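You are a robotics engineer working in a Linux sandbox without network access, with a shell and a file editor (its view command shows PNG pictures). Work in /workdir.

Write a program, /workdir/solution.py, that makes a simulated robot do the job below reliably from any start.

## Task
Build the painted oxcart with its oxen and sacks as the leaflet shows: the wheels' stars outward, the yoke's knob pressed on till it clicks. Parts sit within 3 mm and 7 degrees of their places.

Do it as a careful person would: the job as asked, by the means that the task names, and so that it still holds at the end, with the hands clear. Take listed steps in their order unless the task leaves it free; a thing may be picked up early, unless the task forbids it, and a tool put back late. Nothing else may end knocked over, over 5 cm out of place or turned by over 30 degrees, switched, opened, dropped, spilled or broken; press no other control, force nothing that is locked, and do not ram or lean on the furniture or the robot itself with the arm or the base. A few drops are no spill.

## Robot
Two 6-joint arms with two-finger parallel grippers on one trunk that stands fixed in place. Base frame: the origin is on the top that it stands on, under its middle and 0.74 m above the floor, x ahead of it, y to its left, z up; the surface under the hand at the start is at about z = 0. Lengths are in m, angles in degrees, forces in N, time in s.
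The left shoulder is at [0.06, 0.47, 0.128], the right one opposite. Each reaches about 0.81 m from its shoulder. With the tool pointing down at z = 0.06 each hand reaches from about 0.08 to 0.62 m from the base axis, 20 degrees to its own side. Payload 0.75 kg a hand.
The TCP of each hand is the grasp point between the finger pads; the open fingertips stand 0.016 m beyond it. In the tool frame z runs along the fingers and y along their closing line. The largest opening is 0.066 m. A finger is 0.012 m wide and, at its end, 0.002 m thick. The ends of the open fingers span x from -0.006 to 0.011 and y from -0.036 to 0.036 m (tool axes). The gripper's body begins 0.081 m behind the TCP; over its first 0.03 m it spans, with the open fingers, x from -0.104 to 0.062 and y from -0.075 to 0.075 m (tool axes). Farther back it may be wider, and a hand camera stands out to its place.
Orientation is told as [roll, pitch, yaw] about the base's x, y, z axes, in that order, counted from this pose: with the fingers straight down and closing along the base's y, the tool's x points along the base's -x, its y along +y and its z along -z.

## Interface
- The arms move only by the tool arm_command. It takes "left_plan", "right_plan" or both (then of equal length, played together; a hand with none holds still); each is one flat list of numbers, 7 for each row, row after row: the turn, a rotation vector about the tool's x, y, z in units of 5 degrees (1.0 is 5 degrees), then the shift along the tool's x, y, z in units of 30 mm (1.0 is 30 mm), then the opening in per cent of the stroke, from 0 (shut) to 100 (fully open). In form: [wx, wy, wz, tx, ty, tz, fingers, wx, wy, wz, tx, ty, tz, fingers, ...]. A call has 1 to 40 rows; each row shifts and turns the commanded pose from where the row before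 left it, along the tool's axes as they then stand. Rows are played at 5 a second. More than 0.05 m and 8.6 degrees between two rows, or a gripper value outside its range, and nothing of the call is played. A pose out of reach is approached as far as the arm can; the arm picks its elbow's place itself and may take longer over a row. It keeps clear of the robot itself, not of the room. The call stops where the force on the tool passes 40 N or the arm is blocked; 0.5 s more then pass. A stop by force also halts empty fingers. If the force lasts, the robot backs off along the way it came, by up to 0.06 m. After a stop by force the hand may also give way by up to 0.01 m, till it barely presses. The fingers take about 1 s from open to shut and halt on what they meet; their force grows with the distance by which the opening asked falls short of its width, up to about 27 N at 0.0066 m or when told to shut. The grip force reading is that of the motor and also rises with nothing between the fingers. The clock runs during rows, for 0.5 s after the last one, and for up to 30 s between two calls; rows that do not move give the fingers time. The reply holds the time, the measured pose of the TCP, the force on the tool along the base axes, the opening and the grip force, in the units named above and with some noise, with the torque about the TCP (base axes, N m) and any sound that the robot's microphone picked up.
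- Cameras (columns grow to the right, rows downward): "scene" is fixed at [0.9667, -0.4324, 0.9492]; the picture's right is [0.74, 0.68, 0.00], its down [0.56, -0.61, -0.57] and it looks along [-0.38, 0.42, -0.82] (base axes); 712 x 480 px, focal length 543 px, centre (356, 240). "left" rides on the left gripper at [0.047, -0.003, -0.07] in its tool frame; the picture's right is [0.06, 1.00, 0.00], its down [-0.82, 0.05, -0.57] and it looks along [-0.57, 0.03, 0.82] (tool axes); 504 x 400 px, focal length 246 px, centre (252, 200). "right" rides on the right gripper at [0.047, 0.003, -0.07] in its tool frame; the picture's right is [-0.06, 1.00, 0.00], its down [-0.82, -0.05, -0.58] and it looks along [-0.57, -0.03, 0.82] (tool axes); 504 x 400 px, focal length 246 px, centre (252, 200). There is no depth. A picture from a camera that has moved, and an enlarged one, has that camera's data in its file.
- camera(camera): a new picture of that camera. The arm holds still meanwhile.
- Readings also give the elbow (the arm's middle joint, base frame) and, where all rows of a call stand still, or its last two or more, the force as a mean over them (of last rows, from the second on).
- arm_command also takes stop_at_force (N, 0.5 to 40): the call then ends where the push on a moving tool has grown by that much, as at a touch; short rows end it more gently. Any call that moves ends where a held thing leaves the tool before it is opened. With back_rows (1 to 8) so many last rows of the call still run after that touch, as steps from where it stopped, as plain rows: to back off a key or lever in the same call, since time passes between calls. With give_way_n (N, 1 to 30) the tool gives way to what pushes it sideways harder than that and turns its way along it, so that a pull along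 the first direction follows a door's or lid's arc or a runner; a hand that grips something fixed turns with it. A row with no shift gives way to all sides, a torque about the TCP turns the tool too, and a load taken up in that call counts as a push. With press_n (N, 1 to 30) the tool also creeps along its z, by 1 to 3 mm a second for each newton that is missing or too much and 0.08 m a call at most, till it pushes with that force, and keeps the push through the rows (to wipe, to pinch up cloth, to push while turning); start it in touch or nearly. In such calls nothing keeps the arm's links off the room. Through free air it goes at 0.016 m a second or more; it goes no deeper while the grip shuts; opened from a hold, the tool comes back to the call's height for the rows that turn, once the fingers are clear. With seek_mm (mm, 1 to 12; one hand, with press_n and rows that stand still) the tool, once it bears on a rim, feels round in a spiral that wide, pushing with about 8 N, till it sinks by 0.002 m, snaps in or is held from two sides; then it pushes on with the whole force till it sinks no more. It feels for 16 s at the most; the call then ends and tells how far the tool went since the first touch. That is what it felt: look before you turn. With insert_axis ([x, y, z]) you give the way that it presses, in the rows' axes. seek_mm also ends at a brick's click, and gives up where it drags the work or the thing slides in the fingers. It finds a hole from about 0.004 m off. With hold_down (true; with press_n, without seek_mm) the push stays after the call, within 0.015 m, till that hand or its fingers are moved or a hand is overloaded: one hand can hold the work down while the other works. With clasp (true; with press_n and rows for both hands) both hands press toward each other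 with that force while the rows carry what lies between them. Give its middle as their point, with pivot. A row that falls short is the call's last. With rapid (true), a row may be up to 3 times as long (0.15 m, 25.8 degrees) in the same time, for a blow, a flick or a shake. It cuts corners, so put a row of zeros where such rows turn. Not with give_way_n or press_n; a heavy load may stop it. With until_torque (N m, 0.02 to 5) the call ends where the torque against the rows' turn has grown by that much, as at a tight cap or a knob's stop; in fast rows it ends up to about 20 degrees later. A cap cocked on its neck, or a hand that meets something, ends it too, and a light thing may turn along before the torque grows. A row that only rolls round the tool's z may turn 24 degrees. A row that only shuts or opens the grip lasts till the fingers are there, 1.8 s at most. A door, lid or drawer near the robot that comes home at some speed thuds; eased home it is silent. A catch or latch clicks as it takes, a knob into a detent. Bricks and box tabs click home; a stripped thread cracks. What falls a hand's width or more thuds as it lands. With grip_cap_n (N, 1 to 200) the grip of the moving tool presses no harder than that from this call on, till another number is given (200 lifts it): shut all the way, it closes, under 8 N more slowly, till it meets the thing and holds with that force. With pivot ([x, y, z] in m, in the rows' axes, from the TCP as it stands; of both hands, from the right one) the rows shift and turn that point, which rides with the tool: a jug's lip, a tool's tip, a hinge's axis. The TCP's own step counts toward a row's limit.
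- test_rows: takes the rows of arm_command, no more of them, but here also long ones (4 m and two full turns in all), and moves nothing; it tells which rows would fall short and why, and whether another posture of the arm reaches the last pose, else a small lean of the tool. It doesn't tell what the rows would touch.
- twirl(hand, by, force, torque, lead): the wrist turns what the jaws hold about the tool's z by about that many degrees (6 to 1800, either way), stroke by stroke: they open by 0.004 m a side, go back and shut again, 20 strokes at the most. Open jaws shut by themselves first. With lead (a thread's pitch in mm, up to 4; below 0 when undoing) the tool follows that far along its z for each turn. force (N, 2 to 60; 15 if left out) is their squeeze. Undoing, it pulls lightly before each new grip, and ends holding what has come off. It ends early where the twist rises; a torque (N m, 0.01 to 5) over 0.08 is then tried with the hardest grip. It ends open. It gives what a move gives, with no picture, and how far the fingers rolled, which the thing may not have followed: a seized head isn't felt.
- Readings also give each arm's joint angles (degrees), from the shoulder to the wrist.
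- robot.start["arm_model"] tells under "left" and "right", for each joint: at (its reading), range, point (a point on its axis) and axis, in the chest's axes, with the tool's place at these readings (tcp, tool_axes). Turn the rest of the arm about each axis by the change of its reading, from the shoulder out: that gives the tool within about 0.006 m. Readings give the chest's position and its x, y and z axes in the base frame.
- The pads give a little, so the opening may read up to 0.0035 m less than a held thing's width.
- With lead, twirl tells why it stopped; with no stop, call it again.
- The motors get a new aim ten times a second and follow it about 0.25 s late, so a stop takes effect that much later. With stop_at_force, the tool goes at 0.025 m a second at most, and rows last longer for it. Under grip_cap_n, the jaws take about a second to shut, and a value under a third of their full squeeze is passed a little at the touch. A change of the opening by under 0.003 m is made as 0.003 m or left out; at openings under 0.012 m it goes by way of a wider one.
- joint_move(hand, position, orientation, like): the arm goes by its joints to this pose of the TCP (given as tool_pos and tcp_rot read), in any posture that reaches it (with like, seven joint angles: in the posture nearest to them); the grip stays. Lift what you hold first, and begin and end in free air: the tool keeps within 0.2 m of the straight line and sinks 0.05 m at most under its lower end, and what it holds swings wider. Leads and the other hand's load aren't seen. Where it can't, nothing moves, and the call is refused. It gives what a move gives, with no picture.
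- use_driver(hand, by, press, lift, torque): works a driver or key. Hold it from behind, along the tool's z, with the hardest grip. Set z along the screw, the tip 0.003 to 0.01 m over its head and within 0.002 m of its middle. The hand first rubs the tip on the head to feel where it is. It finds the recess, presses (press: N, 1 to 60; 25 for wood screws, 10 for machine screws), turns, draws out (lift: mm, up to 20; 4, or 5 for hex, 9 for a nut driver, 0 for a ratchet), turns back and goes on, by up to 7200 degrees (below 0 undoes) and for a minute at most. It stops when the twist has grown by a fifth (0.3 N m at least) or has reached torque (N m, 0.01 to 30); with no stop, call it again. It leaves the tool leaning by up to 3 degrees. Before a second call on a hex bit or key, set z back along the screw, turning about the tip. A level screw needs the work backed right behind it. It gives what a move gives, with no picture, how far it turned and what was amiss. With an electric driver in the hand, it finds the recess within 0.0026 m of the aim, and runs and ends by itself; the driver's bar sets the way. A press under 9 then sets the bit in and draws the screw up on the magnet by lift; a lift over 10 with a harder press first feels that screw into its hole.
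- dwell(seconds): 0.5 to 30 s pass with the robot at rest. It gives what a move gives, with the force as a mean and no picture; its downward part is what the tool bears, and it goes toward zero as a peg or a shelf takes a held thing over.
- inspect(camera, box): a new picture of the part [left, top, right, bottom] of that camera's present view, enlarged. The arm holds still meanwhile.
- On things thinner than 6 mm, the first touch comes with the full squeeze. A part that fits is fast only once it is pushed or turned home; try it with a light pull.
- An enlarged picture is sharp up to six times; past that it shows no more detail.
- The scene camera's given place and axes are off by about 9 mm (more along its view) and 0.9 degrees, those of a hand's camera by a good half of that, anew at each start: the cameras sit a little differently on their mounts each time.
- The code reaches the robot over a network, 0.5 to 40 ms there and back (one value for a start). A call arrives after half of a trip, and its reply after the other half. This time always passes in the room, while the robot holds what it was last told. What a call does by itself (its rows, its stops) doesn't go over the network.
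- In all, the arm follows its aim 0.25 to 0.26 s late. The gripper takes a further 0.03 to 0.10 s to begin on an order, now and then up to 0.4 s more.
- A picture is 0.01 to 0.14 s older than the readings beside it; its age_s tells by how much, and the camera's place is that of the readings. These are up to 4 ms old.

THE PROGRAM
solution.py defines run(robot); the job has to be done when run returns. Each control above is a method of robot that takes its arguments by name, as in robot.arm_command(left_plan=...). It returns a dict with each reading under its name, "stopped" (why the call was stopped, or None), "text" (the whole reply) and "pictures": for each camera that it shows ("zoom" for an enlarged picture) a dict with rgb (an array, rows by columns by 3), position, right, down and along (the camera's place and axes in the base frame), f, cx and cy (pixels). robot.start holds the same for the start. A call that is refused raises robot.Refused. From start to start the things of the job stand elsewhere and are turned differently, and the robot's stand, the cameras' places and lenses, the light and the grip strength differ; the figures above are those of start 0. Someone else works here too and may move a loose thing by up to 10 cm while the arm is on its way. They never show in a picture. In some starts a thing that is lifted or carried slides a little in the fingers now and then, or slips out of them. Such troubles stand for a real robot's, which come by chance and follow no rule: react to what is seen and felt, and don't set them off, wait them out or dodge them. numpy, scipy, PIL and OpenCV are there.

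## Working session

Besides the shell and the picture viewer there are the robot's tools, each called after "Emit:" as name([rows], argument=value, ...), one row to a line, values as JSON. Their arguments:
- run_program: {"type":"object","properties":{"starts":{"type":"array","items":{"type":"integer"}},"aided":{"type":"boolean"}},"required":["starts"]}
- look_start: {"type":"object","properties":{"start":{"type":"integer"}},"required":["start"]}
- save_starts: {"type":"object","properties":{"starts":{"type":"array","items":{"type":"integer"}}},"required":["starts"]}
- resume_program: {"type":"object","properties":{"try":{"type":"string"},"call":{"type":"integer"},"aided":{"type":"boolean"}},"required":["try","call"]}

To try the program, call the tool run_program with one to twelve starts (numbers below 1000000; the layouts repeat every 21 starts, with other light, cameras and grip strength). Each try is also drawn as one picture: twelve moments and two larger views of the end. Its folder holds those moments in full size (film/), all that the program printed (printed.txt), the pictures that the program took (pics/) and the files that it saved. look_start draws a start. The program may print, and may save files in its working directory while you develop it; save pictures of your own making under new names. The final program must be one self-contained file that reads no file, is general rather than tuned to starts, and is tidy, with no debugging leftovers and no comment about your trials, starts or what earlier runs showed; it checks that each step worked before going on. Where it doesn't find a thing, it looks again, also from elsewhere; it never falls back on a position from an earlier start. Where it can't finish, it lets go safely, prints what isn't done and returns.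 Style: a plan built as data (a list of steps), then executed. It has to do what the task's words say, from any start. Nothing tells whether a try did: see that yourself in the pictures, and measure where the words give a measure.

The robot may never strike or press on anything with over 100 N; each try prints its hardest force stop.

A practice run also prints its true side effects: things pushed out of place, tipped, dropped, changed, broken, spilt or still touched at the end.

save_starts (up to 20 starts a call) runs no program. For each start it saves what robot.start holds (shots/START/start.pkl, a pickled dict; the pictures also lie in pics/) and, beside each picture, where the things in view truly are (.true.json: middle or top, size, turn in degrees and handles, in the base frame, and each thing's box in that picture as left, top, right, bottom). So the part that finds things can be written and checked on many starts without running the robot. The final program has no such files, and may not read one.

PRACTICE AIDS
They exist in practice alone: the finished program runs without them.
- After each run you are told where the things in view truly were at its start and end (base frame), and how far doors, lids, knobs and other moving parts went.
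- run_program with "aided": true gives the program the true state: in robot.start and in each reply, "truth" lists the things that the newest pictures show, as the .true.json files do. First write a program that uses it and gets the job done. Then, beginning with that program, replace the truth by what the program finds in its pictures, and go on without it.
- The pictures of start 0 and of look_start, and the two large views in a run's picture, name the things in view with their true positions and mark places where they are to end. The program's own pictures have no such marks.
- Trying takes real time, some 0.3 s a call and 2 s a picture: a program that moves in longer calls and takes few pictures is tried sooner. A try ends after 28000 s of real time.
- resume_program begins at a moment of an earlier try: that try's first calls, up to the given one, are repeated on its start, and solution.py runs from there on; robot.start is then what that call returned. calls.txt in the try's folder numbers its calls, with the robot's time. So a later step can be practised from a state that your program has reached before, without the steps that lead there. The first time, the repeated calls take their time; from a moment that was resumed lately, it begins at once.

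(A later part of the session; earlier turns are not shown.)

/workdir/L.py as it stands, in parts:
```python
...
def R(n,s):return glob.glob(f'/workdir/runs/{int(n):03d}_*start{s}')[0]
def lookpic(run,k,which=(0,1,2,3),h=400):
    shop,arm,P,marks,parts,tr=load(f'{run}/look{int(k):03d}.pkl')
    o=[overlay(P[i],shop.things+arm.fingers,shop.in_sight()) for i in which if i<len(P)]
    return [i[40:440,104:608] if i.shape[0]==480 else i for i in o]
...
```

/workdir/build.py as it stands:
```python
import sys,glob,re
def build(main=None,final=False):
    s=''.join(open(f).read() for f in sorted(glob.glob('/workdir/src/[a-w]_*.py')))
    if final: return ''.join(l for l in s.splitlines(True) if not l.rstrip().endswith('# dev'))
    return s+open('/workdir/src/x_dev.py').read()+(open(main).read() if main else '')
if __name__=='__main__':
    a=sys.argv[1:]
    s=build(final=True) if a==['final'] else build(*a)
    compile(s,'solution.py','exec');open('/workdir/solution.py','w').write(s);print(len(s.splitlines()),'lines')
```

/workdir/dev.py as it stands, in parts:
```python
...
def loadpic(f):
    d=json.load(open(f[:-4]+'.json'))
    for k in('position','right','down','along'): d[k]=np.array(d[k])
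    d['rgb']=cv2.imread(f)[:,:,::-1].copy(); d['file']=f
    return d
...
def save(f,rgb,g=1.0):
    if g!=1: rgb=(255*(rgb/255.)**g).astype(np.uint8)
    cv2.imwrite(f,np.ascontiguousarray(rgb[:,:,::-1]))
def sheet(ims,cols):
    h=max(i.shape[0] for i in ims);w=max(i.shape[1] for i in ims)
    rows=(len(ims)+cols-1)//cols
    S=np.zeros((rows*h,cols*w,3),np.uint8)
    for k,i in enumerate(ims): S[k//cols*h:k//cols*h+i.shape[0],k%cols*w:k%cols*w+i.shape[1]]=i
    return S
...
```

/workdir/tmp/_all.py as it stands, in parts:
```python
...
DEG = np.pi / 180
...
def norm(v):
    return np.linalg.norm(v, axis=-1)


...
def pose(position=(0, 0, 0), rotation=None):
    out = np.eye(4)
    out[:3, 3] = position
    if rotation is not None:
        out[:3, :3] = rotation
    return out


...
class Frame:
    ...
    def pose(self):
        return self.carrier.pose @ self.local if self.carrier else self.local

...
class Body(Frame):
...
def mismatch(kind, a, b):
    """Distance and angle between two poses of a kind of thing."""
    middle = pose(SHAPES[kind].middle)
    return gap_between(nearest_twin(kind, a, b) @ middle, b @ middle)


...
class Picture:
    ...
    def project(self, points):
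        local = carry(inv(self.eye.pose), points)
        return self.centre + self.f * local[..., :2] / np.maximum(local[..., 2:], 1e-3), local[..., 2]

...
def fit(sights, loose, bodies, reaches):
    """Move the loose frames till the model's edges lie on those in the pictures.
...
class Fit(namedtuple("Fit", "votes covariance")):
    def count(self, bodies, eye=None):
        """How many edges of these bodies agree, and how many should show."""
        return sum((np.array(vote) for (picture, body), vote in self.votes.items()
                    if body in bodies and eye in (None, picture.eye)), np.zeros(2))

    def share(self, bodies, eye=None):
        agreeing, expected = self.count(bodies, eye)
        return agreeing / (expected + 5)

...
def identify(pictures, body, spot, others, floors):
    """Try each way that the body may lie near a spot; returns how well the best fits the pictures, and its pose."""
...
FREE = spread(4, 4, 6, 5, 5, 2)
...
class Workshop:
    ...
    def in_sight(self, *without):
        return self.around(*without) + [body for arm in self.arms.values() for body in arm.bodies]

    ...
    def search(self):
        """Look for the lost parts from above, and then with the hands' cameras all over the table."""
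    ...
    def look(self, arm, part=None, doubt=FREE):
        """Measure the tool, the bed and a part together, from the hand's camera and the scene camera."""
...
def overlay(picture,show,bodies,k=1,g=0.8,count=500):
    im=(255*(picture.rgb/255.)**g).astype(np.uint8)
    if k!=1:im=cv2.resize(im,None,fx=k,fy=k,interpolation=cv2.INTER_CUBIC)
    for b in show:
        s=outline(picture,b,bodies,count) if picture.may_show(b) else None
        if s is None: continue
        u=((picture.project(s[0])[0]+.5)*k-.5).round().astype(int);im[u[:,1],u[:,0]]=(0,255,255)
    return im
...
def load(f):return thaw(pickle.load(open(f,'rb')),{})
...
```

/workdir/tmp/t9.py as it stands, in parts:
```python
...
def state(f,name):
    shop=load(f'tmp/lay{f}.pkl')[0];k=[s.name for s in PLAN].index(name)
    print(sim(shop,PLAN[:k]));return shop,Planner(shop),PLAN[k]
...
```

```bash
cd /workdir && cat v.py L.py; grep -B2 -E "lost" runs/016_start20/out.txt runs/016_start0/out.txt runs/016_start2/out.txt runs/016_start3/out.txt | cut -c1-200; cat src/d_see.py
```

```text
from L import *
# v.py run start which looks...
a=sys.argv;w=[int(c) for c in a[3]];ims=[i for k in a[4:] for i in lookpic(R(a[1],a[2]),k,w)]
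save('/workdir/tmp/m1.png',sheet(ims,3 if len(ims)%3==0 or len(ims)>4 else 2))
import os;os.environ['OMP_NUM_THREADS']=os.environ['OPENBLAS_NUM_THREADS']='1'
import sys;sys.path.insert(0,'/workdir')
from dev import save,sheet,glob,json,loadpic
from build import build
open('/workdir/tmp/_all.py','w').write(build());exec(compile(build(),'/workdir/tmp/_all.py','exec'))
def R(n,s):return glob.glob(f'/workdir/runs/{int(n):03d}_*start{s}')[0]
def lookpic(run,k,which=(0,1,2,3),h=400):
    shop,arm,P,marks,parts,tr=load(f'{run}/look{int(k):03d}.pkl')
    o=[overlay(P[i],shop.things+arm.fingers,shop.in_sight()) for i in which if i<len(P)]
    return [i[40:440,104:608] if i.shape[0]==480 else i for i in o]
def wire(p,bodies,g=.55):
    im=(255*(p.rgb/255.)**g).astype(np.uint8)
    for b in bodies:
        for e in b.shape.edges:
            u=p.project(carry(b.pose,e[:6].reshape(2,3)))[0].round().astype(int);cv2.line(im,tuple(u[0].tolist()),tuple(u[1].tolist()),(0,255,255),1)
    return im
class Fake:
    def __init__(s,n):s.start=pickle.load(open(f'/workdir/shots/{n}/start.pkl','rb'))
    def camera(s,camera):return s.start
    def inspect(s,camera,box):
        p=dict(s.start['pictures'][camera]);h,w=p['rgb'].shape[:2];k=w/(box[2]-box[0])
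        p.update(rgb=cv2.warpAffine(np.asarray(p['rgb']),np.array([[k,0,(.5-box[0])*k-.5],[0,k,(.5-box[1])*k-.5]]),(w,h),flags=cv2.INTER_CUBIC),f=p['f']*k,cx=(p['cx']-box[0])*k,cy=(p['cy']-box[1])*k)
        q=shrunk(Picture(p,None),1.5/k);p.update(rgb=q.rgb,f=q.f,cx=q.centre[0]+.5,cy=q.centre[1]+.5);return {'pictures':{'zoom':p}}
runs/016_start20/out.txt-[86 120] look14 right dtool [ 0.43 -0.27  0.06  0.   -1.05 -0.43] share 0.83 0.92
runs/016_start20/out.txt-[88 120] spot white ox right 0.11
runs/016_start20/out.txt:[88 120] ! lost white ox
--
runs/016_start0/out.txt-[97 128] look16 left dtool [ 0.22  0.1   0.07 -0.14 -2.27 -0.86] share 0.95 0.83
runs/016_start0/out.txt-[99 128] spot black ox left 0.09
runs/016_start0/out.txt:[99 128] ! lost black ox
--
runs/016_start2/out.txt-[103 112] look14 right dtool [ 0.24 -0.28 -0.16  1.31 -0.84  0.58] share 0.89 0.88
runs/016_start2/out.txt-[105 112] spot sack right 0.27
runs/016_start2/out.txt:[105 112] ! lost sack
--
runs/016_start2/out.txt-[114 128] look16 left dtool [ 0.17  0.25 -0.05  0.07 -0.77  0.31] share 0.71 0.58
runs/016_start2/out.txt-[116 128] spot black ox left 0.29
runs/016_start2/out.txt:[116 128] ! lost black ox
--
runs/016_start3/out.txt-[94 121] look14 left dtool [-0.32 -0.17 -0.24  1.06  3.25  0.34] share 0.82 0.91
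runs/016_start3/out.txt-[96 121] spot black ox left 0.3
runs/016_start3/out.txt:[96 121] ! lost black ox


# ---------------------------------------------------------------- pictures

def camera_pose(shot):
    axes = np.stack([shot["right"], shot["down"], shot["along"]], 1)
    return pose(shot["position"], Rotation.from_matrix(axes).as_matrix())


class Picture:
    def __init__(self, shot, eye):
        self.rgb, self.eye, self.f = np.asarray(shot["rgb"]), eye, shot["f"]
        self.centre = np.array([shot["cx"], shot["cy"]]) - 0.5
        self.size = np.array(self.rgb.shape[1::-1])

    def project(self, points):
        local = carry(inv(self.eye.pose), points)
        return self.centre + self.f * local[..., :2] / np.maximum(local[..., 2:], 1e-3), local[..., 2]

    def rays(self, pixels):
        flat = (np.asarray(pixels, float) - self.centre) / self.f
        return np.concatenate([flat, np.ones_like(flat[..., :1])], -1) @ self.eye.pose[:3, :3].T

    def shows(self, pixels, margin=0):
        return ((pixels >= margin) & (pixels <= self.size - 1 - margin)).all(-1)

    def may_show(self, body):
        pixel, depth = self.project(body.middle)
        return depth > 0.01 and self.shows(pixel, -body.shape.radius * self.f / depth)

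    def colours(self, pixels):
        grid = np.ascontiguousarray(pixels, np.float32).reshape(len(pixels), -1, 2)
        got = cv2.remap(self.rgb, grid, None, cv2.INTER_LINEAR, borderMode=cv2.BORDER_REPLICATE)
        return got.reshape(*np.shape(pixels)[:-1], 3).astype(np.float32)

    def cast(self, pixels, bodies):
        """Depth, body number, paint and normal of what the model expects at these pixels."""
        rays = self.rays(pixels)
        depth, which = np.full(len(rays), np.inf), np.full(len(rays), -1)
        paint, normal = np.full(len(rays), "", "U8"), np.zeros((len(rays), 3))
        origin, ways = self.eye.pose[:3, 3], unit(rays)
        for number, body in enumerate(bodies):
            to, r = body.middle - origin, body.pose[:3, :3]
            rows = np.flatnonzero(to @ to - (ways @ to) ** 2 < body.shape.radius ** 2)
            if len(rows) and norm(to) > 0.03:
                d, piece, n = body.shape.cast(carry(inv(body.pose), origin), rays[rows] @ r)
                hit = d < depth[rows]
                rows = rows[hit]
                depth[rows], which[rows], normal[rows] = d[hit], number, n[hit] @ r.T
                paint[rows] = body.shape.paints[piece[hit]]
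        return depth, which, paint, normal


def outline(picture, body, bodies, count=260):
    """Points on the edges of a body that should show: place, outward normal, paints on both sides."""
    e = body.shape.edges
    e = e[np.isin(body.shape.paints[e[:, 12].astype(int)], list(PAINTS))]
    view = carry(inv(body.pose), picture.eye.pose[:3, 3]) - e[:, :3]
    front_a, front_b = (e[:, 6:9] * view).sum(1) > 0, (e[:, 9:12] * view).sum(1) > 0
    e = e[(front_a != front_b) | (front_a & ((e[:, 6:9] * e[:, 9:12]).sum(1) < 0.5))]
    a, b = carry(body.pose, e[:, :3]), carry(body.pose, e[:, 3:6])
    lengths = np.r_[0, np.cumsum(norm(np.cross(b - a, unit(a - picture.eye.pose[:3, 3]))))]
    along = (np.arange(count * 12) + 0.5) / (count * 12) * lengths[-1]
    k = np.searchsorted(lengths, along) - 1
    points = a[k] + (b - a)[k] * ((along - lengths[k]) / np.diff(lengths)[k])[:, None]
    pixels, depth = picture.project(points)
    keep = np.flatnonzero(picture.shows(pixels, 5) & (depth > 0.02))
    if len(keep) < 3:
        return None
    spacing = lengths[-1] / (count * 12) * picture.f / np.median(depth[keep])
    keep = keep[::max(1, len(keep) // count, int(2 / spacing))]
    points, pixels, depth, k = points[keep], pixels[keep], depth[keep], k[keep]
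    tangent = unit(picture.project(points + 1e-4 * unit(b - a)[k])[0] - pixels)
    normals = tangent[:, ::-1] * [1, -1]
    bodies = [body] + [other for other in bodies if other is not body]
    n = len(points)
    sides = picture.cast(np.vstack([pixels - normals * 0.05, pixels + normals * 0.05,
                                    pixels - normals * 2.5, pixels + normals * 2.5]), bodies)
    d, which, paint, facing = (v.reshape(4, n, *v.shape[1:]) for v in sides)
    own = body.shape.paints[e[k, 12].astype(int)]
    mine = (which[:2] == 0) & (paint[:2] == own) & (np.abs(d[:2] - depth) < 0.6 * MM)
    inner, rows = np.where(mine[0], 0, 1), np.arange(n)
    outer = 1 - inner
    normals[inner == 1] *= -1
    flat = ((facing[0] * facing[1]).sum(1) > 0.7) | (own == "finger")
    keep = mine.any(0) & (d[:2].min(0) > depth - 0.6 * MM) & ~(flat & (paint[0] == paint[1]))
    keep &= paint[2 + inner, rows] == own
    return points[keep], normals[keep], own[keep], paint[2 + outer, rows][keep]


def find_edges(picture, points, normals, inner, outer, reach):
    """How far along its normal each expected edge truly lies (pixels), and how sure that is."""
    pixels, depth = picture.project(points)
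    span = float(np.clip(reach * picture.f / np.median(depth), 2.5, 150))
    step = max(1.0, span / 40)
    half = int(span / step) + 4
    t = np.arange(-half, half + 1) * step
    across = normals[:, None, ::-1] * [1, -1]
    spots = pixels[:, None] + t[:, None] * normals[:, None]
    colour = sum(picture.colours(spots + s * across) for s in (-1.2, 0, 1.2)) / 3
    colour = ndimage.gaussian_filter1d(colour, 0.7, axis=1)
    slope = norm(np.gradient(np.log(colour + 25), axis=1))
    score = slope ** 2 / (slope ** 2 + 0.05 ** 2) * (slope / (slope + 0.1)) ** 0.5
    for paint in np.unique(inner):
        rows = inner == paint
        like = likeness(features(colour[rows]), paint)
        behind, ahead = np.roll(like, 2, 1), np.roll(like, -2, 1)
        same = (outer[rows] == paint)[:, None]
        score[rows] *= behind * np.where(same, ahead, 1 - 0.8 * ahead)
    peak = (slope >= np.roll(slope, 1, 1)) & (slope > np.roll(slope, -1, 1))
    score *= peak * np.exp(-0.5 * (t / span) ** 2) * (np.abs(t) <= span)
    best, rows = np.clip(score.argmax(1), 1, len(t) - 2), np.arange(len(points))
    a, b, c = slope[rows, best - 1], slope[rows, best], slope[rows, best + 1]
    fine = np.clip(0.5 * (a - c) / np.minimum(a - 2 * b + c, -1e-6), -0.5, 0.5)
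    return t[best] + fine * step, score[rows, best]


def fit(sights, loose, bodies, reaches):
    """Move the loose frames till the model's edges lie on those in the pictures.

    sights: (picture, body) pairs; loose: frame -> covariance of its pose; reaches: how far to search (mm).
    Returns for each sight how many edges agree and how many should show, and each frame's covariance.
    """
    slot = {frame: slice(6 * i, 6 * i + 6) for i, frame in enumerate(loose)}
    expected = {frame: Frame(frame.local, frame.carrier) for frame in loose}
    for reach in reaches:
        found = {}
        for picture, body in sights:
            seen = outline(picture, body, bodies)
            if seen is not None and len(seen[0]) >= 3:
                offset, sure = find_edges(picture, *seen, reach * MM)
                target = (picture.project(seen[0])[0] * seen[1]).sum(1) + offset
                found[picture, body] = carry(inv(body.pose), seen[0]), seen[1], target, sure
        for softness in (0.8, 0.5, 0.3, 0.2, 0.2):
            h, g = np.zeros((6 * len(slot),) * 2), np.zeros(6 * len(slot))
            votes = {sight: (0, 0) for sight in sights}
            for frame, at in slot.items():
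                h[at, at] = np.linalg.inv(loose[frame])
                g[at] = h[at, at] @ twist_between(frame.pose, expected[frame].pose)
            for (picture, body), (local, normals, target, sure) in found.items():
                points = carry(body.pose, local)
                pixels, depth = picture.project(points)
                miss = target - (pixels * normals).sum(1)
                zoom = picture.f / np.maximum(depth, 0.02)
                pull = np.c_[normals, -((pixels - picture.centre) * normals).sum(1) / picture.f]
                pull = zoom[:, None] * pull @ picture.eye.pose[:3, :3].T
                noise = np.hypot(0.5, 0.15 * MM * zoom)
                weight = sure / (1 + (miss / np.maximum(noise * 1.5, softness * reach * MM * zoom)) ** 2) ** 2
                weight /= noise ** 2 * (1 + len(miss) / 40)
                j = np.zeros((len(miss), len(g)))
                for frames, sign in ((body.chain(), 1), (picture.eye.chain(), -1)):
                    for frame in slot.keys() & frames:
                        j[:, slot[frame]] += sign * np.c_[np.cross(points - frame.pose[:3, 3], pull), pull]
                h += j.T @ (j * weight[:, None])
                g += j.T @ (weight * miss)
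                votes[picture, body] = np.sum((sure > 0.1) & (np.abs(miss) < 3 * noise)), len(miss)
            change = np.linalg.solve(h, g)
            for frame, at in slot.items():
                frame.pose = nudged(frame.pose, change[at])
    covariance = np.linalg.inv(h)
    return Fit(votes, {frame: covariance[at, at] for frame, at in slot.items()})


class Fit(namedtuple("Fit", "votes covariance")):
    def count(self, bodies, eye=None):
        """How many edges of these bodies agree, and how many should show."""
        return sum((np.array(vote) for (picture, body), vote in self.votes.items()
                    if body in bodies and eye in (None, picture.eye)), np.zeros(2))

    def share(self, bodies, eye=None):
        agreeing, expected = self.count(bodies, eye)
        return agreeing / (expected + 5)

    def credit(self, body, eye=None):
        """Like share, but a body that can't be seen counts as agreeing."""
        agreeing, expected = self.count([body], eye)
        return (agreeing + 12) / (expected + 12)
```

```bash
cd /workdir && ./py - <<'E'
from L import *
ims=[]
for s,k in((20,14),(0,16),(2,14),(2,16),(3,14)):
    ims+= [cv2.resize(i,None,fx=.8,fy=.8) for i in lookpic(R(16,s),k,(1,))]
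save('tmp/m1.png',sheet(ims,3))
E
```

```text
(no output)
```

View /workdir/tmp/m1.png

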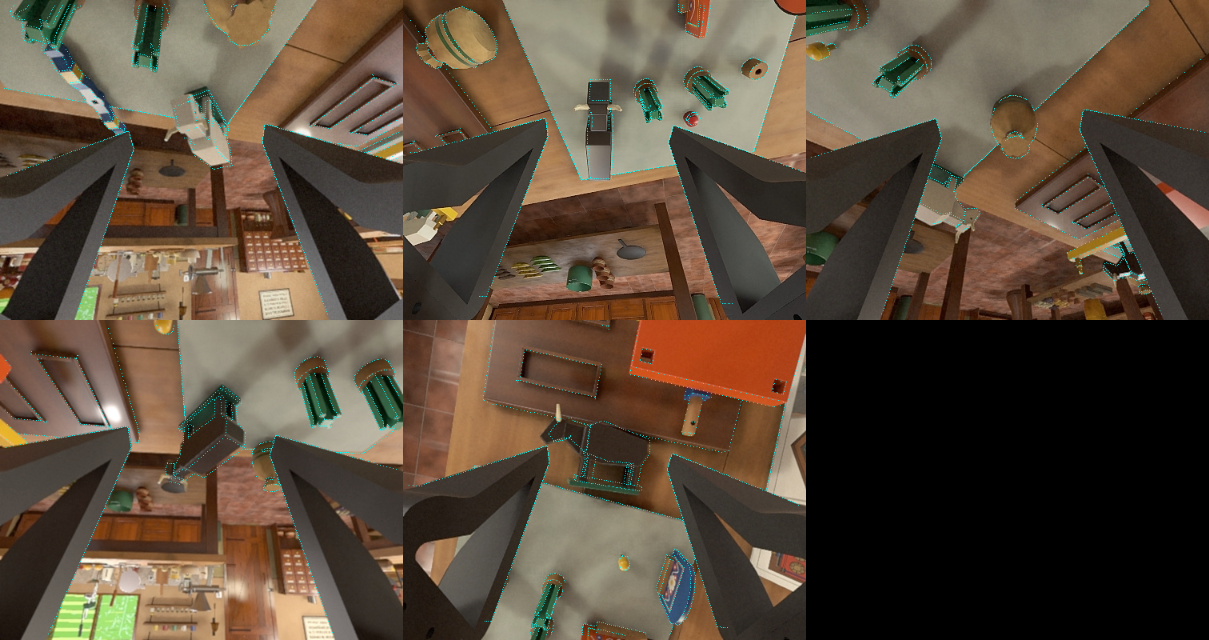

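```bash
cd /workdir && ls runs/016_start20/pics | sed -n '120,132p'; grep -n "loadpic" -A8 dev.py | head -30; sed -n 84,90p runs/016_start20/calls.txt | cut -c1-150
```

```text
096_zoom.png
097_zoom.json
097_zoom.png
099_zoom.json
099_zoom.png
100_right.json
100_right.png
101_zoom.json
101_zoom.png
102_zoom.json
102_zoom.png
106_zoom.json
106_zoom.png
2:def loadpic(f):
3-    d=json.load(open(f[:-4]+'.json'))
4-    for k in('position','right','down','along'): d[k]=np.array(d[k])
5-    d['rgb']=cv2.imread(f)[:,:,::-1].copy(); d['file']=f
6-    return d
7-def proj(p,X):
8-    d=np.array(X,float)-p['position']; z=d@p['along']
9-    return np.stack([p['cx']+p['f']*(d@p['right'])/z,p['cy']+p['f']*(d@p['down'])/z],-1)
10-def stitch(run,k=6):
11:    full=loadpic(sorted(glob.glob(f'{run}/pics/*_scene.png'))[-1])
12-    S=cv2.resize(full['rgb'],None,fx=k,fy=k,interpolation=cv2.INTER_CUBIC)
13-    out=dict(full); out.update(f=full['f']*k,cx=full['cx']*k,cy=full['cy']*k)
14-    for f in sorted(glob.glob(f'{run}/pics/*_zoom.png'))[::-1]:
15:        z=loadpic(f)
16-        if np.linalg.norm(z['position']-full['position'])>0.01: continue
17-        s=out['f']/z['f']
18-        M=np.array([[s,0,out['cx']-s*z['cx']+0.5*(s-1)],[0,s,out['cy']-s*z['cy']+0.5*(s-1)]])
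19-        cv2.warpAffine(z['rgb'],M,S.shape[1::-1],dst=S,borderMode=cv2.BORDER_TRANSPARENT)
20-    out['rgb']=S
21-    return out
22-def crop(p,X,r,size=480):
23-    u=proj(p,X); d=(np.array(X)-p['position'])@p['along']; h=r*p['f']/d
84 120.0 s arm_command
85 120.0 s inspect
86 120.0 s camera
87 120.3 s inspect
88 120.3 s inspect
89 125.9 s arm_command
90 132.2 s arm_command
```

```bash
cd /workdir && cat > tmp/cf.py <<'E'
from L import *
import re
for s in sys.argv[1:]:
    d=R(16,s);L=open(d+'/out.txt').read().splitlines();o=''
    for i,l in enumerate(L):
        m=re.match(r'\[(\d+) \d+\] (confirmed|! lost) ([a-z ]+?)( \[.*)?$',l)
        if not m or ' spot ' not in L[i-1] or 'look' not in L[i-2]:continue
        c,kind=int(m[1]),m[3];k=int(re.search(r'look(\d+)',L[i-2])[1])
        shop,arm,P,_,_,tr=load(f'{d}/look{k:03d}.pkl')
        pics=[Picture(loadpic(f'{d}/pics/{c-1:03d}_zoom.png'),arm.eye),Picture(loadpic(f'{d}/pics/{c:03d}_zoom.png'),shop.scene)]
        part=min([b for b in shop.things if b.kind==kind],key=lambda b:norm(pics[0].project(b.middle)[0]-pics[0].size/2))
        others=shop.in_sight(part);q,alt=identify(pics,part,part.middle,others,shop.floors);o+=f'\n  {kind[:7]:7s} q{q:.2f}'
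        for pl in (part.pose,alt):
            if pl is None:continue
            t=Body(kind,pl);r=fit([(p,t) for p in pics],{t:FREE},others,(6,4,2.5,1.5))
            o+=f' | {r.share([t],arm.eye):.2f} {r.share([t],shop.scene):.2f} {r.count([t])@[1,-.45]:.0f}'
        if alt is not None:o+=f' d{mismatch(kind,alt,part.pose)[1]/DEG:.0f}'
    print(s,'\n'.join(l for l in o.split('\n') if l and (float(l.split('|')[1].split()[0])<.6 or 'd' not in l[10:] or int(l.split(' d')[-1])>20)))
E
(./py tmp/cf.py 0 2 3 6 11 12 > tmp/o1.txt 2>&1 & ./py tmp/cf.py 13 14 15 17 18 20 > tmp/o2.txt 2>&1; wait; cat tmp/o1.txt tmp/o2.txt); grep -E "spot|confirm|lost|track" runs/016_start18/out.txt | head -20 | cut -c1-100
```

```text
Traceback (most recent call last):
  File "/workdir/tmp/cf.py", line 10, in <module>
    pics=[Picture(loadpic(f'{d}/pics/{c-1:03d}_zoom.png'),arm.eye),Picture(loadpic(f'{d}/pics/{c:03d}_zoom.png'),shop.scene)]
                  ~~~~~~~^^^^^^^^^^^^^^^^^^^^^^^^^^^^^^^^
  File "/workdir/dev.py", line 3, in loadpic
    d=json.load(open(f[:-4]+'.json'))
                ~~~~^^^^^^^^^^^^^^^^
FileNotFoundError: [Errno 2] No such file or directory: '/workdir/runs/016_start0/pics/072_zoom.json'
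Traceback (most recent call last):
  File "/workdir/tmp/cf.py", line 10, in <module>
    pics=[Picture(loadpic(f'{d}/pics/{c-1:03d}_zoom.png'),arm.eye),Picture(loadpic(f'{d}/pics/{c:03d}_zoom.png'),shop.scene)]
                  ~~~~~~~^^^^^^^^^^^^^^^^^^^^^^^^^^^^^^^^
  File "/workdir/dev.py", line 3, in loadpic
    d=json.load(open(f[:-4]+'.json'))
                ~~~~^^^^^^^^^^^^^^^^
FileNotFoundError: [Errno 2] No such file or directory: '/workdir/runs/016_start13/pics/074_zoom.json'
[9 16] spot bed scene 0.51
[13 16] spot left tray scene 0.13
[17 16] spot right tray scene 0.17
[21 16] spot leaflet scene 0.68
[30 34] track bed [0.68 0.68 0.66] [0.08 0.46 0.05]
[34 52] track bed [0.67 0.68 0.67] [-0.05  0.25  0.05]
[37 57] track bed [0.66 0.69 0.7 ] [-0.06  0.53 -0.15]
[47 77] track bed [0.67 0.68 0.67] [ 0.    0.15 -0.06]
[51 94] track bed [0.65 0.65 0.65] [ 0.07 -0.31 -0.08]
[54 101] track bed [0.66 0.66 0.64] [-0.   -0.16  0.06]
[57 101] track bed [0.67 0.68 0.68] [-0.07 -0.04  0.05]
[57 101] track left tray [0.39 0.39 0.39] [-0.13  0.02  0.09]
[63 108] spot left tray scene 0.29
[64 108] track left tray [0.55 0.55 0.55] [-0.43  0.36  0.27]
[64 108] track right tray [0. 0. 0.] [0. 0. 0.]
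[69 108] spot right tray scene 0.46
[71 108] ! lost side
[72 108] ! lost gate
[73 108] ! lost wheel
[74 108] ! lost stake
```

```bash
cd /workdir && ./py - <<'E'
from L import *
shop,pic,tr=load(R(16,18)+'/state.pkl')
f=sorted(glob.glob(R(16,18)+'/pics/*_scene.png'))[1]
print(f,shop.scene.pose[:3,3])
save('tmp/m1.png',overlay(Picture(loadpic(f),shop.scene),shop.things,shop.in_sight(),k=1.5))
E
```

```text
/workdir/runs/016_start18/pics/007_scene.png [ 1.04 -0.79  0.46]
```

View /workdir/tmp/m1.png

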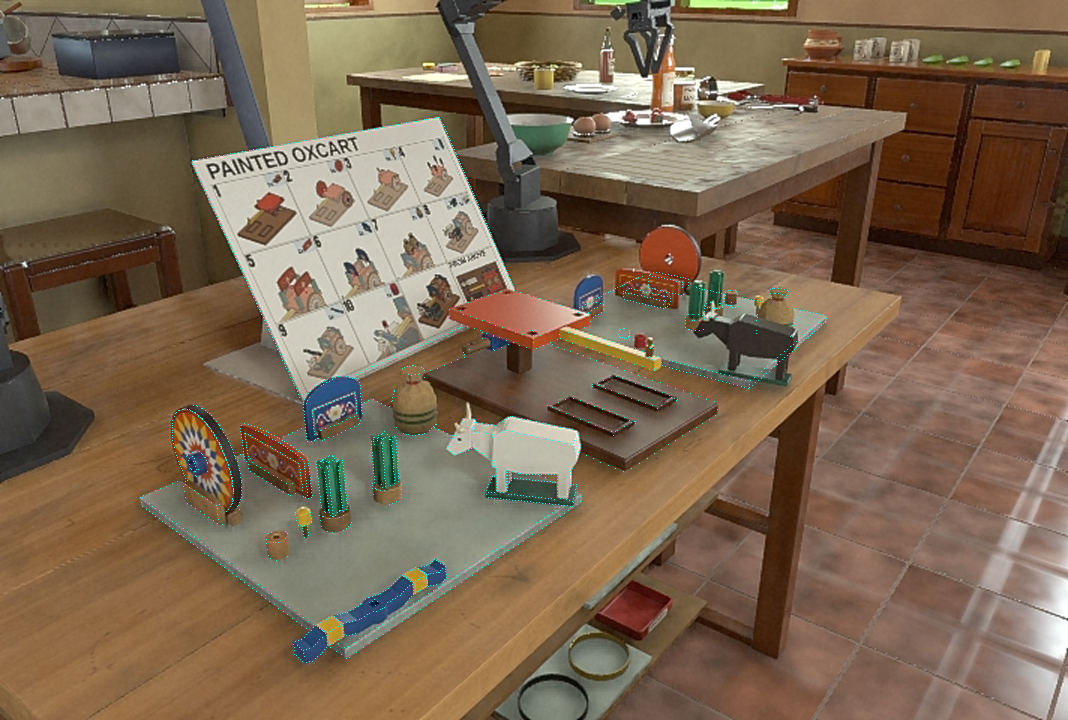

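```bash
cd /workdir && cat src/c_parts.py; ls runs/016_start0/pics | grep png | sed -n '45,60p' | tr '\n' ' '; grep -E "spot yoke right" runs/016_start0/out.txt
```

```text
# ---------------------------------------------------------------- the kit and the gripper (mm)

FELT_TOP, PLATE_TOP, DECK_TOP = 10, 16, 92
AXLE_X, AXLE_Z, POLE_PIN_X = -75, 68, 115


def bed_pieces():
    pieces = [
        ("plate", bevelled(box(-153.9, 153.9, -87.9, 87.9, 0, 15.7), 1)), ("plain", post(AXLE_X, 0, 12, 15, 60)),
        ("red", box(-143.8, -6.2, -51, 51, 78.2, DECK_TOP)), ("yellow", box(-6.2, 126.9, -6, 6, 78.3, 89.9)),
        ("blue", box(-83.9, -66.1, -54.4, 54.4, 60.1, 78.2)), ("brass", post(POLE_PIN_X, 0, 3, 89.9, 101.5)),
        ("brass", turned([(101, 2.4), (109.4, 2.4), (111, 1.5)], (POLE_PIN_X, 0, 0), sides=12)),
        ("wood", turned([(-88.8, 6), (88.8, 6)], (AXLE_X, 0, AXLE_Z), axis=1))]
    for s in BOTH:
        pieces += [("hole", post(AXLE_X + a * 58, s * 40, 5.1, DECK_TOP, DECK_TOP + 0.02)) for a in BOTH]
        pieces += [("hole", turned([(5, 2.2), (6.01, 2.2)], (AXLE_X, s * 80, AXLE_Z), sides=12))]
        pieces += [("plate", box(x0, x1, s * y0, s * y1, 15, 21.5)) for x0, x1, y0, y1 in (
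            (23.5, 116.5, 20.6, 24.3), (23.5, 116.5, 55.7, 59.4), (23.5, 27.5, 20.6, 59.4), (112.5, 116.5, 20.6, 59.4))]
    return pieces


def tray_pieces(inward):
    pieces = [("felt", box(-69.0, 239.5, -104.6, 174.4, 0, FELT_TOP)), ("wood", box(-34.8, 34.8, -9.8, 9.8, 10, 22)),
              ("wood", box(-49.8, -30.2, 75.2, 124.8, 10, 22)), ("wood", box(-29.3, 29.3, -80.5, -59.5, 10, 31.0)),
              ("plain", box(-42, 42, -74, -66, 10, 18)), ("wood", turned([(10, 8.9), (28, 8.9)], (105, -70, 0)))]
    pieces += [("wood", turned([(10, 13.4), (24.5, 13.4)], (105, y, 0))) for y in (-10, 50)]
    return [(paint, points * [1, inward, 1]) for paint, points in pieces]


def ox_pieces(hide):
    trunk = [(18.6, 65.0), (6.7, 73.5), (-56.35, 65.0), (-59.65, 48.55), (-52.35, 33.2), (-7, 28.9), (18.6, 34.15)]
    pieces = [(hide, sawn(trunk, 13.5)), (hide, sawn([(39.2, 66.3), (18.6, 65.0), (18.6, 36), (39.2, 49.55)], 8.5)),
              (hide, sawn([(39.2, 68.55), (39.2, 48), (56.3, 40), (62.85, 46), (50.95, 68.55)], 9.9)),
              ("green", box(-57.7, 24.95, -14.3, 14.3, 0, 5.85))]
    for s in BOTH:
        pieces += [(hide, box(x - 4.7, x + 4.7, s * 4.6, s * 12.2, 5.85, 34)) for x in (10.75, -47.1)]
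        pieces += [("horn", np.vstack([box(44, 50, s * 9, s * 10, 62, 68), box(45, 49, s * 18, s * 20, 67, 71),
                                       box(47, 49, s * 22, s * 23, 80, 81)]))]
    return pieces


def yoke_pieces():
    cuts = [(0, 0), (20.45, 0.15), (32.95, 5), (47.2, 5), (60.05, -0.15), (67, 2.1)]
    pieces = [("yellow" if i == 2 else "blue", sawn([(s * x, z + h) for x, z in cuts[i:i + 2] for h in (0, 11.85)], 6.5))
              for i in range(5) for s in BOTH]
    return pieces + [("blue", turned([(0, 9.45), (11.85, 9.45)])), ("hole", post(0, 0, 3.0, -0.02, 12.2))]


def panel_pieces(paint, half, inner, crest):
    """A painted border round a patterned field, under a curved crest."""
    outer = crest[0][0]
    return [("pattern", box(-inner, inner, -half, half, 5, 35.3)), (paint, box(-inner, inner, -half, half, 0, 5)),
            (paint, sawn(mirrored([(outer, 35.3), *crest]), half)),
            *((paint, box(s * inner, s * outer, -half, half, 0, 35.3)) for s in BOTH)]


def finger_pieces(side):
    def slab(rows):
        return np.array([(x, side * y, z) for x, z, back in rows for y in (0.108 * (16 - z) - 0.1, back)])

    blade = [(-0.6, 16, 0.6), (9.4, 16, 0.6), (-18.7, -31.6, 21.7), (18.9, -31.6, 21.7),
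             (-25.7, -50, 26.2), (22.6, -50, 26.2)]
    knuckle = [(16.7, -33.4, 22.2), (24.9, -40.4, 23.9), (27.4, -44.8, 24.9), (27.4, -49.8, 26.2),
               (22.9, -55.7, 26), (15, -55, 26)]
    return [("finger", slab(blade)), ("finger", slab(knuckle)), ("robot", box(-19, 19, side * 7, side * 25, -72, -50))]


SHAPES = {name: Shape(pieces) for name, pieces in {
    "bed": bed_pieces(), "right tray": tray_pieces(1), "left tray": tray_pieces(-1),
    "leaflet": [("page", sawn([(0, 7), (-150, 266), (-153, 265), (-3, 6)], 210.5)),
                ("plain", sawn([(-250, 0), (-153, 260), (-4, 0)], 209))],
    "wheel": [("black", turned([(-3.95, 50.9), (3.95, 50.9)], sides=64)),
              ("red", turned([(-3.97, 50), (-3.95, 50)], sides=64)),
              ("star", turned([(3.95, 50), (3.97, 50)], sides=64)),
              ("blue", turned([(3.95, 10.35), (12.8, 10.35)])), ("hole", turned([(-4, 6.25), (12.82, 6.25)]))],
    "linchpin": [("yellow", turned([(15.25, 6.2), (25.85, 6.2), (29, 2.6), (30, 1)])),
                 ("brass", turned([(0, 1.9), (15.25, 1.9)], sides=12))],
    "stake": [("green", post(0, 0, 4.05, 0, 51.75)), ("green", post(0, 0, 4.95, -11.45, 0))] + [
        ("green", np.vstack([box(2.8, 8.0, 2.8, 8.0, 0, 44.55), box(4.95, 8.0, 4.95, 8.0, 0, 49.75)]) * [a, b, 1])
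        for a in BOTH for b in BOTH],
    "side": panel_pieces("red", 2.4, 45.4, [(52.85, 40.05), (49, 42.6), (27, 45.7), (0, 46.65)]),
    "gate": panel_pieces("blue", 2.4, 28.3, [(35.1, 44.0), (30, 51), (17, 57.95), (0, 60.55)]),
    "sack": [("tan", turned([(0, 17.9), (6, 23), (20, 23.85), (32, 23.85), (44, 20.65), (54, 8.65)])),
             ("tan", turned([(54, 6), (67.65, 12.5)], sides=12)),
             ("crimson", turned([(54.7, 8.75), (58.6, 8.75)], sides=12)),
             ("green", turned([(15.95, 23.85), (19.6, 23.85)])), ("green", turned([(23.7, 23.85), (27.4, 23.85)]))],
    "white ox": ox_pieces("white"), "black ox": ox_pieces("black"), "yoke": yoke_pieces(),
    "knob": [("crimson", turned([(0, 7.7), (9.45, 7.7)])),
             ("crimson", turned([(9.45, 7.4), (15.0, 7.4), (16.5, 0.25)])),
             ("hole", turned([(-0.02, 3), (0, 3)], sides=12))],
    "finger 1": finger_pieces(1), "finger -1": finger_pieces(-1),
    "palm": [("robot", box(-20, 20, -75, 75, -100, -70)), ("robot", box(-32, 32, -30, 30, -210, -95)),
             ("robot", box(-104, -30, -25, 25, -145, -88))],
    "lens": [("robot", sawn([(39, -72), (51, -60), (63, -72), (51, -85), (20, -83), (20, -74)], 11))],
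    "work space": [("plain", box(-165, 165, -135, 135, 0, 200))],
    "link": [("robot", box(-35, 335, -30, 30, -30, 30))]}.items()}

# A hold is a point to pinch, the line that the jaws close along, the width there, a cost, and the
# angles by which the tapering fingers may lean on the part.
Hold = namedtuple("Hold", "point closing width cost leans", defaults=((0, -5, 5),))
# A kind has a telling paint, a symmetry about its z (0: round), the sides it may rest on, and holds.
Kind = namedtuple("Kind", "paint fold rests holds", defaults=((),))
UPRIGHT = (0, 0, -1)
OXEN = ("white ox", "black ox")
OX_RESTS = (UPRIGHT, (0, 1, -0.1), (0, -1, -0.1))
OX_HOLDS = (Hold((7, 0, 58), EY, 27, 0.5), Hold((-15, 0, 56), EY, 27, 0), Hold((-36, 0, 54), EY, 27, 1),
            Hold((-15, 7, 50), EZ, 41, 1), Hold((-15, -7, 50), EZ, 41, 1))
KINDS = {
    "bed": Kind("red", 1, (UPRIGHT,)), "leaflet": Kind("page", 1, (UPRIGHT,)),
    "left tray": Kind("felt", 1, (UPRIGHT,)), "right tray": Kind("felt", 1, (UPRIGHT,)),
    "wheel": Kind("black", 0, (UPRIGHT, (0.22, 0, 0.98), (1, 0, 0)),
                  (Hold((34, 0, 0), EZ, 8, 0), Hold((0, 0, 10), EX, 21, 4, (0,)))),
    "linchpin": Kind("yellow", 0, (UPRIGHT, (1, 0, -0.12)),
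                     (Hold((0, 0, 21.5), EX, 12, 0, (0,)), Hold((0, 2, 21.5), EX, 12, 2, (0,)))),
    "stake": Kind("green", 4, (UPRIGHT, (1, 0, 0)),
                  (Hold((0, 0, 25), EX, 16, 0), Hold((0, 0, 39), EX, 16, 0.3), Hold((0, 0, 6), EX, 16, 2, (0,)))),
    "side": Kind("red", 2, (UPRIGHT, (0, 1, 0)),
                 (Hold((0, 0, 33), EY, 4.6, 0), Hold((28, 0, 33), EY, 4.6, 2), Hold((0, 2.2, 23.4), EZ, 47, 2, (0,)))),
    "gate": Kind("blue", 2, (UPRIGHT, (0, 1, 0)),
                 (Hold((0, 0, 42), EY, 4.6, 0), Hold((0, 0, 52), EY, 4.6, 0.7), Hold((20, 0, 46), EY, 4.6, 2),
                  Hold((24, 0, 12), EY, 4.6, 2, (0,)), Hold((0, 2.2, 30.2), EZ, 60, 2, (0,)))),
    "sack": Kind("tan", 0, (UPRIGHT, (1, 0, 0)), (Hold((0, 0, 59), EX, 22, 0, (0,)), Hold((0, 0, 28), EX, 47, 0, (0,)))),
    "white ox": Kind("white", 1, OX_RESTS, OX_HOLDS), "black ox": Kind("black", 1, OX_RESTS, OX_HOLDS),
    "yoke": Kind("blue", 2, (UPRIGHT, (0, 1, 0), (0, 0, 1)),
                 (*(Hold((0, 0, 7.5), rot(EZ * turn * DEG) @ EY, 19, abs(turn) / 40) for turn in (0, -20, 20)),
                  Hold((22, 0, 8), EY, 13, 2), Hold((40, 0, 11), EY, 13, 3), Hold((40, 0, 11), EZ, 12, 3))),
    "knob": Kind("crimson", 0, (UPRIGHT, (1, 0, 0), (0, 0, 1)),
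                 (Hold((0, 0, 8.5), EX, 15.3, 0, (0,)), Hold((0, 2.5, 8.5), EX, 15.3, 2.5, (0,))))}


def nearest_twin(kind, place, like):
    """Of the poses that look the same as place, the one that is turned most like the other."""
    m, fold = place[:3, :3].T @ like[:3, :3], KINDS[kind].fold
    turn = np.arctan2(m[1, 0] - m[0, 1], m[0, 0] + m[1, 1])
    return place @ flat_pose(0, 0, 0, turn - wrap(turn * fold) / fold if fold else turn)


def mismatch(kind, a, b):
    """Distance and angle between two poses of a kind of thing."""
    middle = pose(SHAPES[kind].middle)
    return gap_between(nearest_twin(kind, a, b) @ middle, b @ middle)


def racked_parts(inward):
    """The parts that a tray holds in its racks, with their places on it."""
    return [("side", flat_pose(0, 0, 0.01)), ("gate", flat_pose(-0.04, 0.1 * inward, 0.01, np.pi / 2)),
            ("wheel", pose((0, -0.0695 * inward, 0.061), tool_rotation(EZ, -inward * EY))),
            ("stake", flat_pose(0.105, -0.01 * inward, 0.024)), ("stake", flat_pose(0.105, 0.05 * inward, 0.024))]


# ---------------------------------------------------------------- the plan

# Each step sets a kind of part at a place on the bed. The part goes in along way; it meets its seat
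# depth mm before it is home, and comes straight from lead mm before that.
Step = namedtuple("Step", "name kind place way depth lead")


def standing(name, kind, x, y, z, yaw, depth, lead):
    return Step(name, kind, flat_pose(x * MM, y * MM, z * MM, yaw * DEG), -EZ, depth * MM, lead * MM)


PLAN = [
    *(Step(f"{side} wheel", "wheel", pose(np.array([AXLE_X, s * 59.2, AXLE_Z]) * MM, tool_rotation(EZ, s * EY)),
           -s * EY, 33.6 * MM, 14 * MM) for side, s in SIDE.items()),
    *(standing(f"{side} linchpin", "linchpin", AXLE_X, s * 80, 59, 0, 15, 16) for side, s in SIDE.items()),
    *(standing(f"{end} {side} stake", "stake", AXLE_X + e * 58, s * 40, DECK_TOP, 0, 12, 16)
      for end, e in (("front", 1), ("rear", -1)) for side, s in SIDE.items()),
    *(standing(f"{side} side", "side", AXLE_X, s * 40, DECK_TOP, 0, 53, 16) for side, s in SIDE.items()),
    standing("front gate", "gate", AXLE_X + 58, 0, DECK_TOP, 90, 53, 16),
    standing("rear gate", "gate", AXLE_X - 58, 0, DECK_TOP, 90, 53, 16),
    standing("front sack", "sack", AXLE_X + 27, 0, DECK_TOP, 0, 0, 75),
    standing("rear sack", "sack", AXLE_X - 27, 0, DECK_TOP, 0, 0, 75),
    standing("white ox", "white ox", 86.6, -40, PLATE_TOP, 0, 6, 25),
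    standing("black ox", "black ox", 86.6, 40, PLATE_TOP, 0, 6, 25),
    standing("yoke", "yoke", POLE_PIN_X, 0, 90, 90, 21, 16),
    standing("knob", "knob", POLE_PIN_X, 0, 102, 0, 9, 16)]
076_zoom.png 077_zoom.png 078_zoom.png 079_zoom.png 080_zoom.png 083_zoom.png 084_right.png 085_zoom.png 086_zoom.png 088_zoom.png 089_right.png 090_zoom.png 091_zoom.png 094_zoom.png 095_right.png 096_zoom.png [73 103] spot yoke right 0.88
```

```bash
cd /workdir && ls runs/016_start0/pics | grep png | sed -n '36,46p' | tr '\n' ' '; sed -n 68,75p runs/016_start0/calls.txt; cat src/b_shape.py | sed -n '1,171p'
```

```text
065_zoom.png 066_right.png 067_zoom.png 068_zoom.png 069_zoom.png 072_scene.png 073_zoom.png 074_zoom.png 075_zoom.png 076_zoom.png 077_zoom.png 68 97.5 s inspect
69 102.7 s arm_command
70 102.7 s inspect
71 102.7 s camera
72 103.0 s inspect
73 103.0 s inspect
74 106.1 s arm_command
75 106.1 s inspect


# ---------------------------------------------------------------- shapes (drawn in mm)

def box(x0, x1, y0, y1, z0, z1):
    return np.array(list(itertools.product((x0, x1), (y0, y1), (z0, z1))), float)


def bevelled(corners, by):
    inward = by * np.sign(corners.mean(0) - corners)
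    return np.vstack([corners + inward * (1 - axis) for axis in np.eye(3)])


def post(x, y, half, z0, z1):
    return box(x - half, x + half, y - half, y + half, z0, z1)


def turned(profile, at=(0, 0, 0), axis=2, sides=24):
    """A solid of revolution from (height, radius) pairs."""
    a = np.arange(sides) * 2 * np.pi / sides
    rings = [np.stack([r * np.cos(a), r * np.sin(a), h + 0 * a], 1) for h, r in profile]
    return np.roll(np.vstack(rings), axis + 1, 1) + at


def sawn(outline, half, y=0):
    """A slab across y from an (x, z) outline."""
    return np.array([(x, y + s * half, z) for x, z in outline for s in (-1, 1)], float)


def mirrored(outline):
    return list(outline) + [(-x, z) for x, z in outline]


class Shape:
    """Painted convex pieces, with what is needed to draw them and to keep clear of them."""

    def __init__(self, pieces):
        self.paints = np.array([paint for paint, _ in pieces])
        self.corners, self.faces, self.triangles, edges = [], [], [], []
        for index, (_, points) in enumerate(pieces):
            points = points * MM
            hull = ConvexHull(points)
            planes, face = np.unique(hull.equations.round(6) + 0.0, axis=0, return_inverse=True)
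            self.corners.append(points[hull.vertices])
            self.faces.append(planes)
            self.triangles.extend(points[hull.simplices])
            for i, k in itertools.product(range(len(face)), range(3)):
                j = hull.neighbors[i, k]
                if i < j and planes[face[i], :3] @ planes[face[j], :3] < 0.9999:
                    a, b = points[np.delete(hull.simplices[i], k)]
                    edges.append(np.r_[a, b, planes[face[i], :3], planes[face[j], :3], index])
        self.edges = np.array(edges)
        self.points = np.vstack(self.corners)
        self.lows = np.array([c.min(0) for c in self.corners])
        self.highs = np.array([c.max(0) for c in self.corners])
        self.middle = (self.points.min(0) + self.points.max(0)) / 2
        self.radius = norm(self.points - self.middle).max()
        self.bounds = box(*np.c_[self.points.min(0), self.points.max(0)].ravel())

    @lru_cache(maxsize=None)
    def skin(self, spacing):
        """Points about this far apart all over the surface."""
        points = [self.points]
        for a, b, c in self.triangles:
            count = 1 + int(norm([b - a, c - a, c - b]).max() / spacing)
            u, v = np.tril_indices(count + 1)
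            points.append(a + (np.outer(u - v, b - a) + np.outer(v, c - a)) / count)
        points = np.vstack(points)
        return points[np.unique((points / spacing).round(), axis=0, return_index=True)[1]]

    def cast(self, origin, rays):
        """Depth, piece and surface normal where each ray first meets the shape."""
        depth, piece, normal = np.full(len(rays), np.inf), np.full(len(rays), -1), np.zeros((len(rays), 3))
        to = (self.lows + self.highs) / 2 - origin
        near = norm(to) ** 2 - (unit(rays) @ to.T) ** 2 < (norm(self.highs - self.lows) / 2) ** 2
        for k in np.flatnonzero(near.any(0)):
            rows, planes = np.flatnonzero(near[:, k]), self.faces[k]
            rate = rays[rows] @ planes[:, :3].T + 1e-12
            t = -(planes[:, :3] @ origin + planes[:, 3]) / rate
            entries = np.where(rate < 0, t, -np.inf)
            enter = entries.max(1)
            hit = (enter < np.where(rate > 0, t, np.inf).min(1)) & (enter > 0) & (enter < depth[rows])
            rows = rows[hit]
            depth[rows], piece[rows], normal[rows] = enter[hit], k, planes[entries[hit].argmax(1), :3]
        return depth, piece, normal

    def clearance(self, points, far):
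        """How far each point stays outside the shape, up to far."""
        out, columns = np.full(len(points), far), points.T.copy()
        for low, high, planes in zip(self.lows, self.highs, self.faces):
            rows = np.flatnonzero(((columns > low[:, None] - far) & (columns < high[:, None] + far)).all(0))
            if len(rows):
                out[rows] = np.minimum(out[rows], (planes[:, :3] @ columns[:, rows] + planes[:, 3:]).max(0))
        return out


class Frame:
    """A pose in the base frame, which may ride on another frame."""

    def __init__(self, local=None, carrier=None):
        self.local, self.carrier = local, carrier

    @property
    def pose(self):
        return self.carrier.pose @ self.local if self.carrier else self.local

    @pose.setter
    def pose(self, place):
        self.local = inv(self.carrier.pose) @ place if self.carrier else place

    def ride_on(self, carrier):
        place, self.carrier = self.pose, carrier
        self.pose = place

    def chain(self):
        return [self] + (self.carrier.chain() if self.carrier else [])


class Body(Frame):
    def __init__(self, kind, local=None, carrier=None):
        super().__init__(local, carrier)
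        self.kind, self.shape = kind, SHAPES[kind]

    @property
    def middle(self):
        return carry(self.pose, self.shape.middle)


def clearance(points, bodies, far):
    """How far each point stays clear of the table and the bodies, up to far."""
    flat = points.reshape(-1, 3)
    least, columns = np.minimum(flat[:, 2], far), flat.T.copy()
    for body in bodies:
        corners = carry(body.pose, body.shape.bounds)
        rows = np.flatnonzero(((columns > corners.min(0)[:, None] - far) & (columns < corners.max(0)[:, None] + far)).all(0))
        if len(rows):
            least[rows] = np.minimum(least[rows], body.shape.clearance(carry(inv(body.pose), flat[rows]), far))
    return least.reshape(points.shape[:-1])


# ---------------------------------------------------------------- paints

# Ranges of hue (degrees), saturation and brightness.
PAINTS = {
    "red": (7, 18, 0.5, 1, 55, 255), "crimson": (-12, 5, 0.5, 1, 45, 255),
    "yellow": (38, 54, 0.68, 1, 55, 255), "brass": (33, 50, 0.6, 1, 30, 255),
    "green": (100, 175, 0.3, 1, 12, 160), "blue": (200, 250, 0.25, 1, 15, 220),
    "tan": (31, 42, 0.42, 0.7, 55, 220), "wood": (23, 33, 0.45, 0.85, 40, 220),
    "plate": (12, 25, 0.3, 0.9, 20, 95), "felt": (40, 170, 0, 0.27, 55, 200),
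    "white": (20, 90, 0, 0.3, 120, 255), "black": (-180, 180, 0, 0.33, 0, 55),
    "finger": (-180, 180, 0, 0.45, 0, 90), "hole": (-180, 180, 0, 1, 0, 80),
    "star": (-180, 180, 0, 1, 90, 255), "page": (20, 90, 0, 0.3, 100, 255)}


def features(rgb):
    """Hue, chroma and brightness."""
    rgb = np.asarray(rgb, np.float32)
    hsv = cv2.cvtColor(rgb.reshape(1, -1, 3), cv2.COLOR_RGB2HSV).reshape(rgb.shape)
    return np.stack([hsv[..., 0], hsv[..., 1] * hsv[..., 2], hsv[..., 2]], -1)


def likeness(feature, paint):
    """How well these colours pass for the paint, from 0 to 1."""
    hue, chroma, value = np.moveaxis(feature, -1, 0)
    h0, h1, s0, s1, v0, v1 = PAINTS[paint]
    off_hue = np.maximum(np.abs((hue - (h0 + h1) / 2 + 180) % 360 - 180) - (h1 - h0) / 2, 0)
    saturation = chroma / (value + 8)
    off = ((off_hue / (1.2 + 130 / (chroma + 1))) ** 2
           + ((saturation - np.clip(saturation, s0, s1)) / 0.08) ** 2
           + (np.log((value + 8) / (np.clip(value, v0, v1) + 8)) / 0.22) ** 2)
    return 1 / (1 + off / 3) ** 2
```

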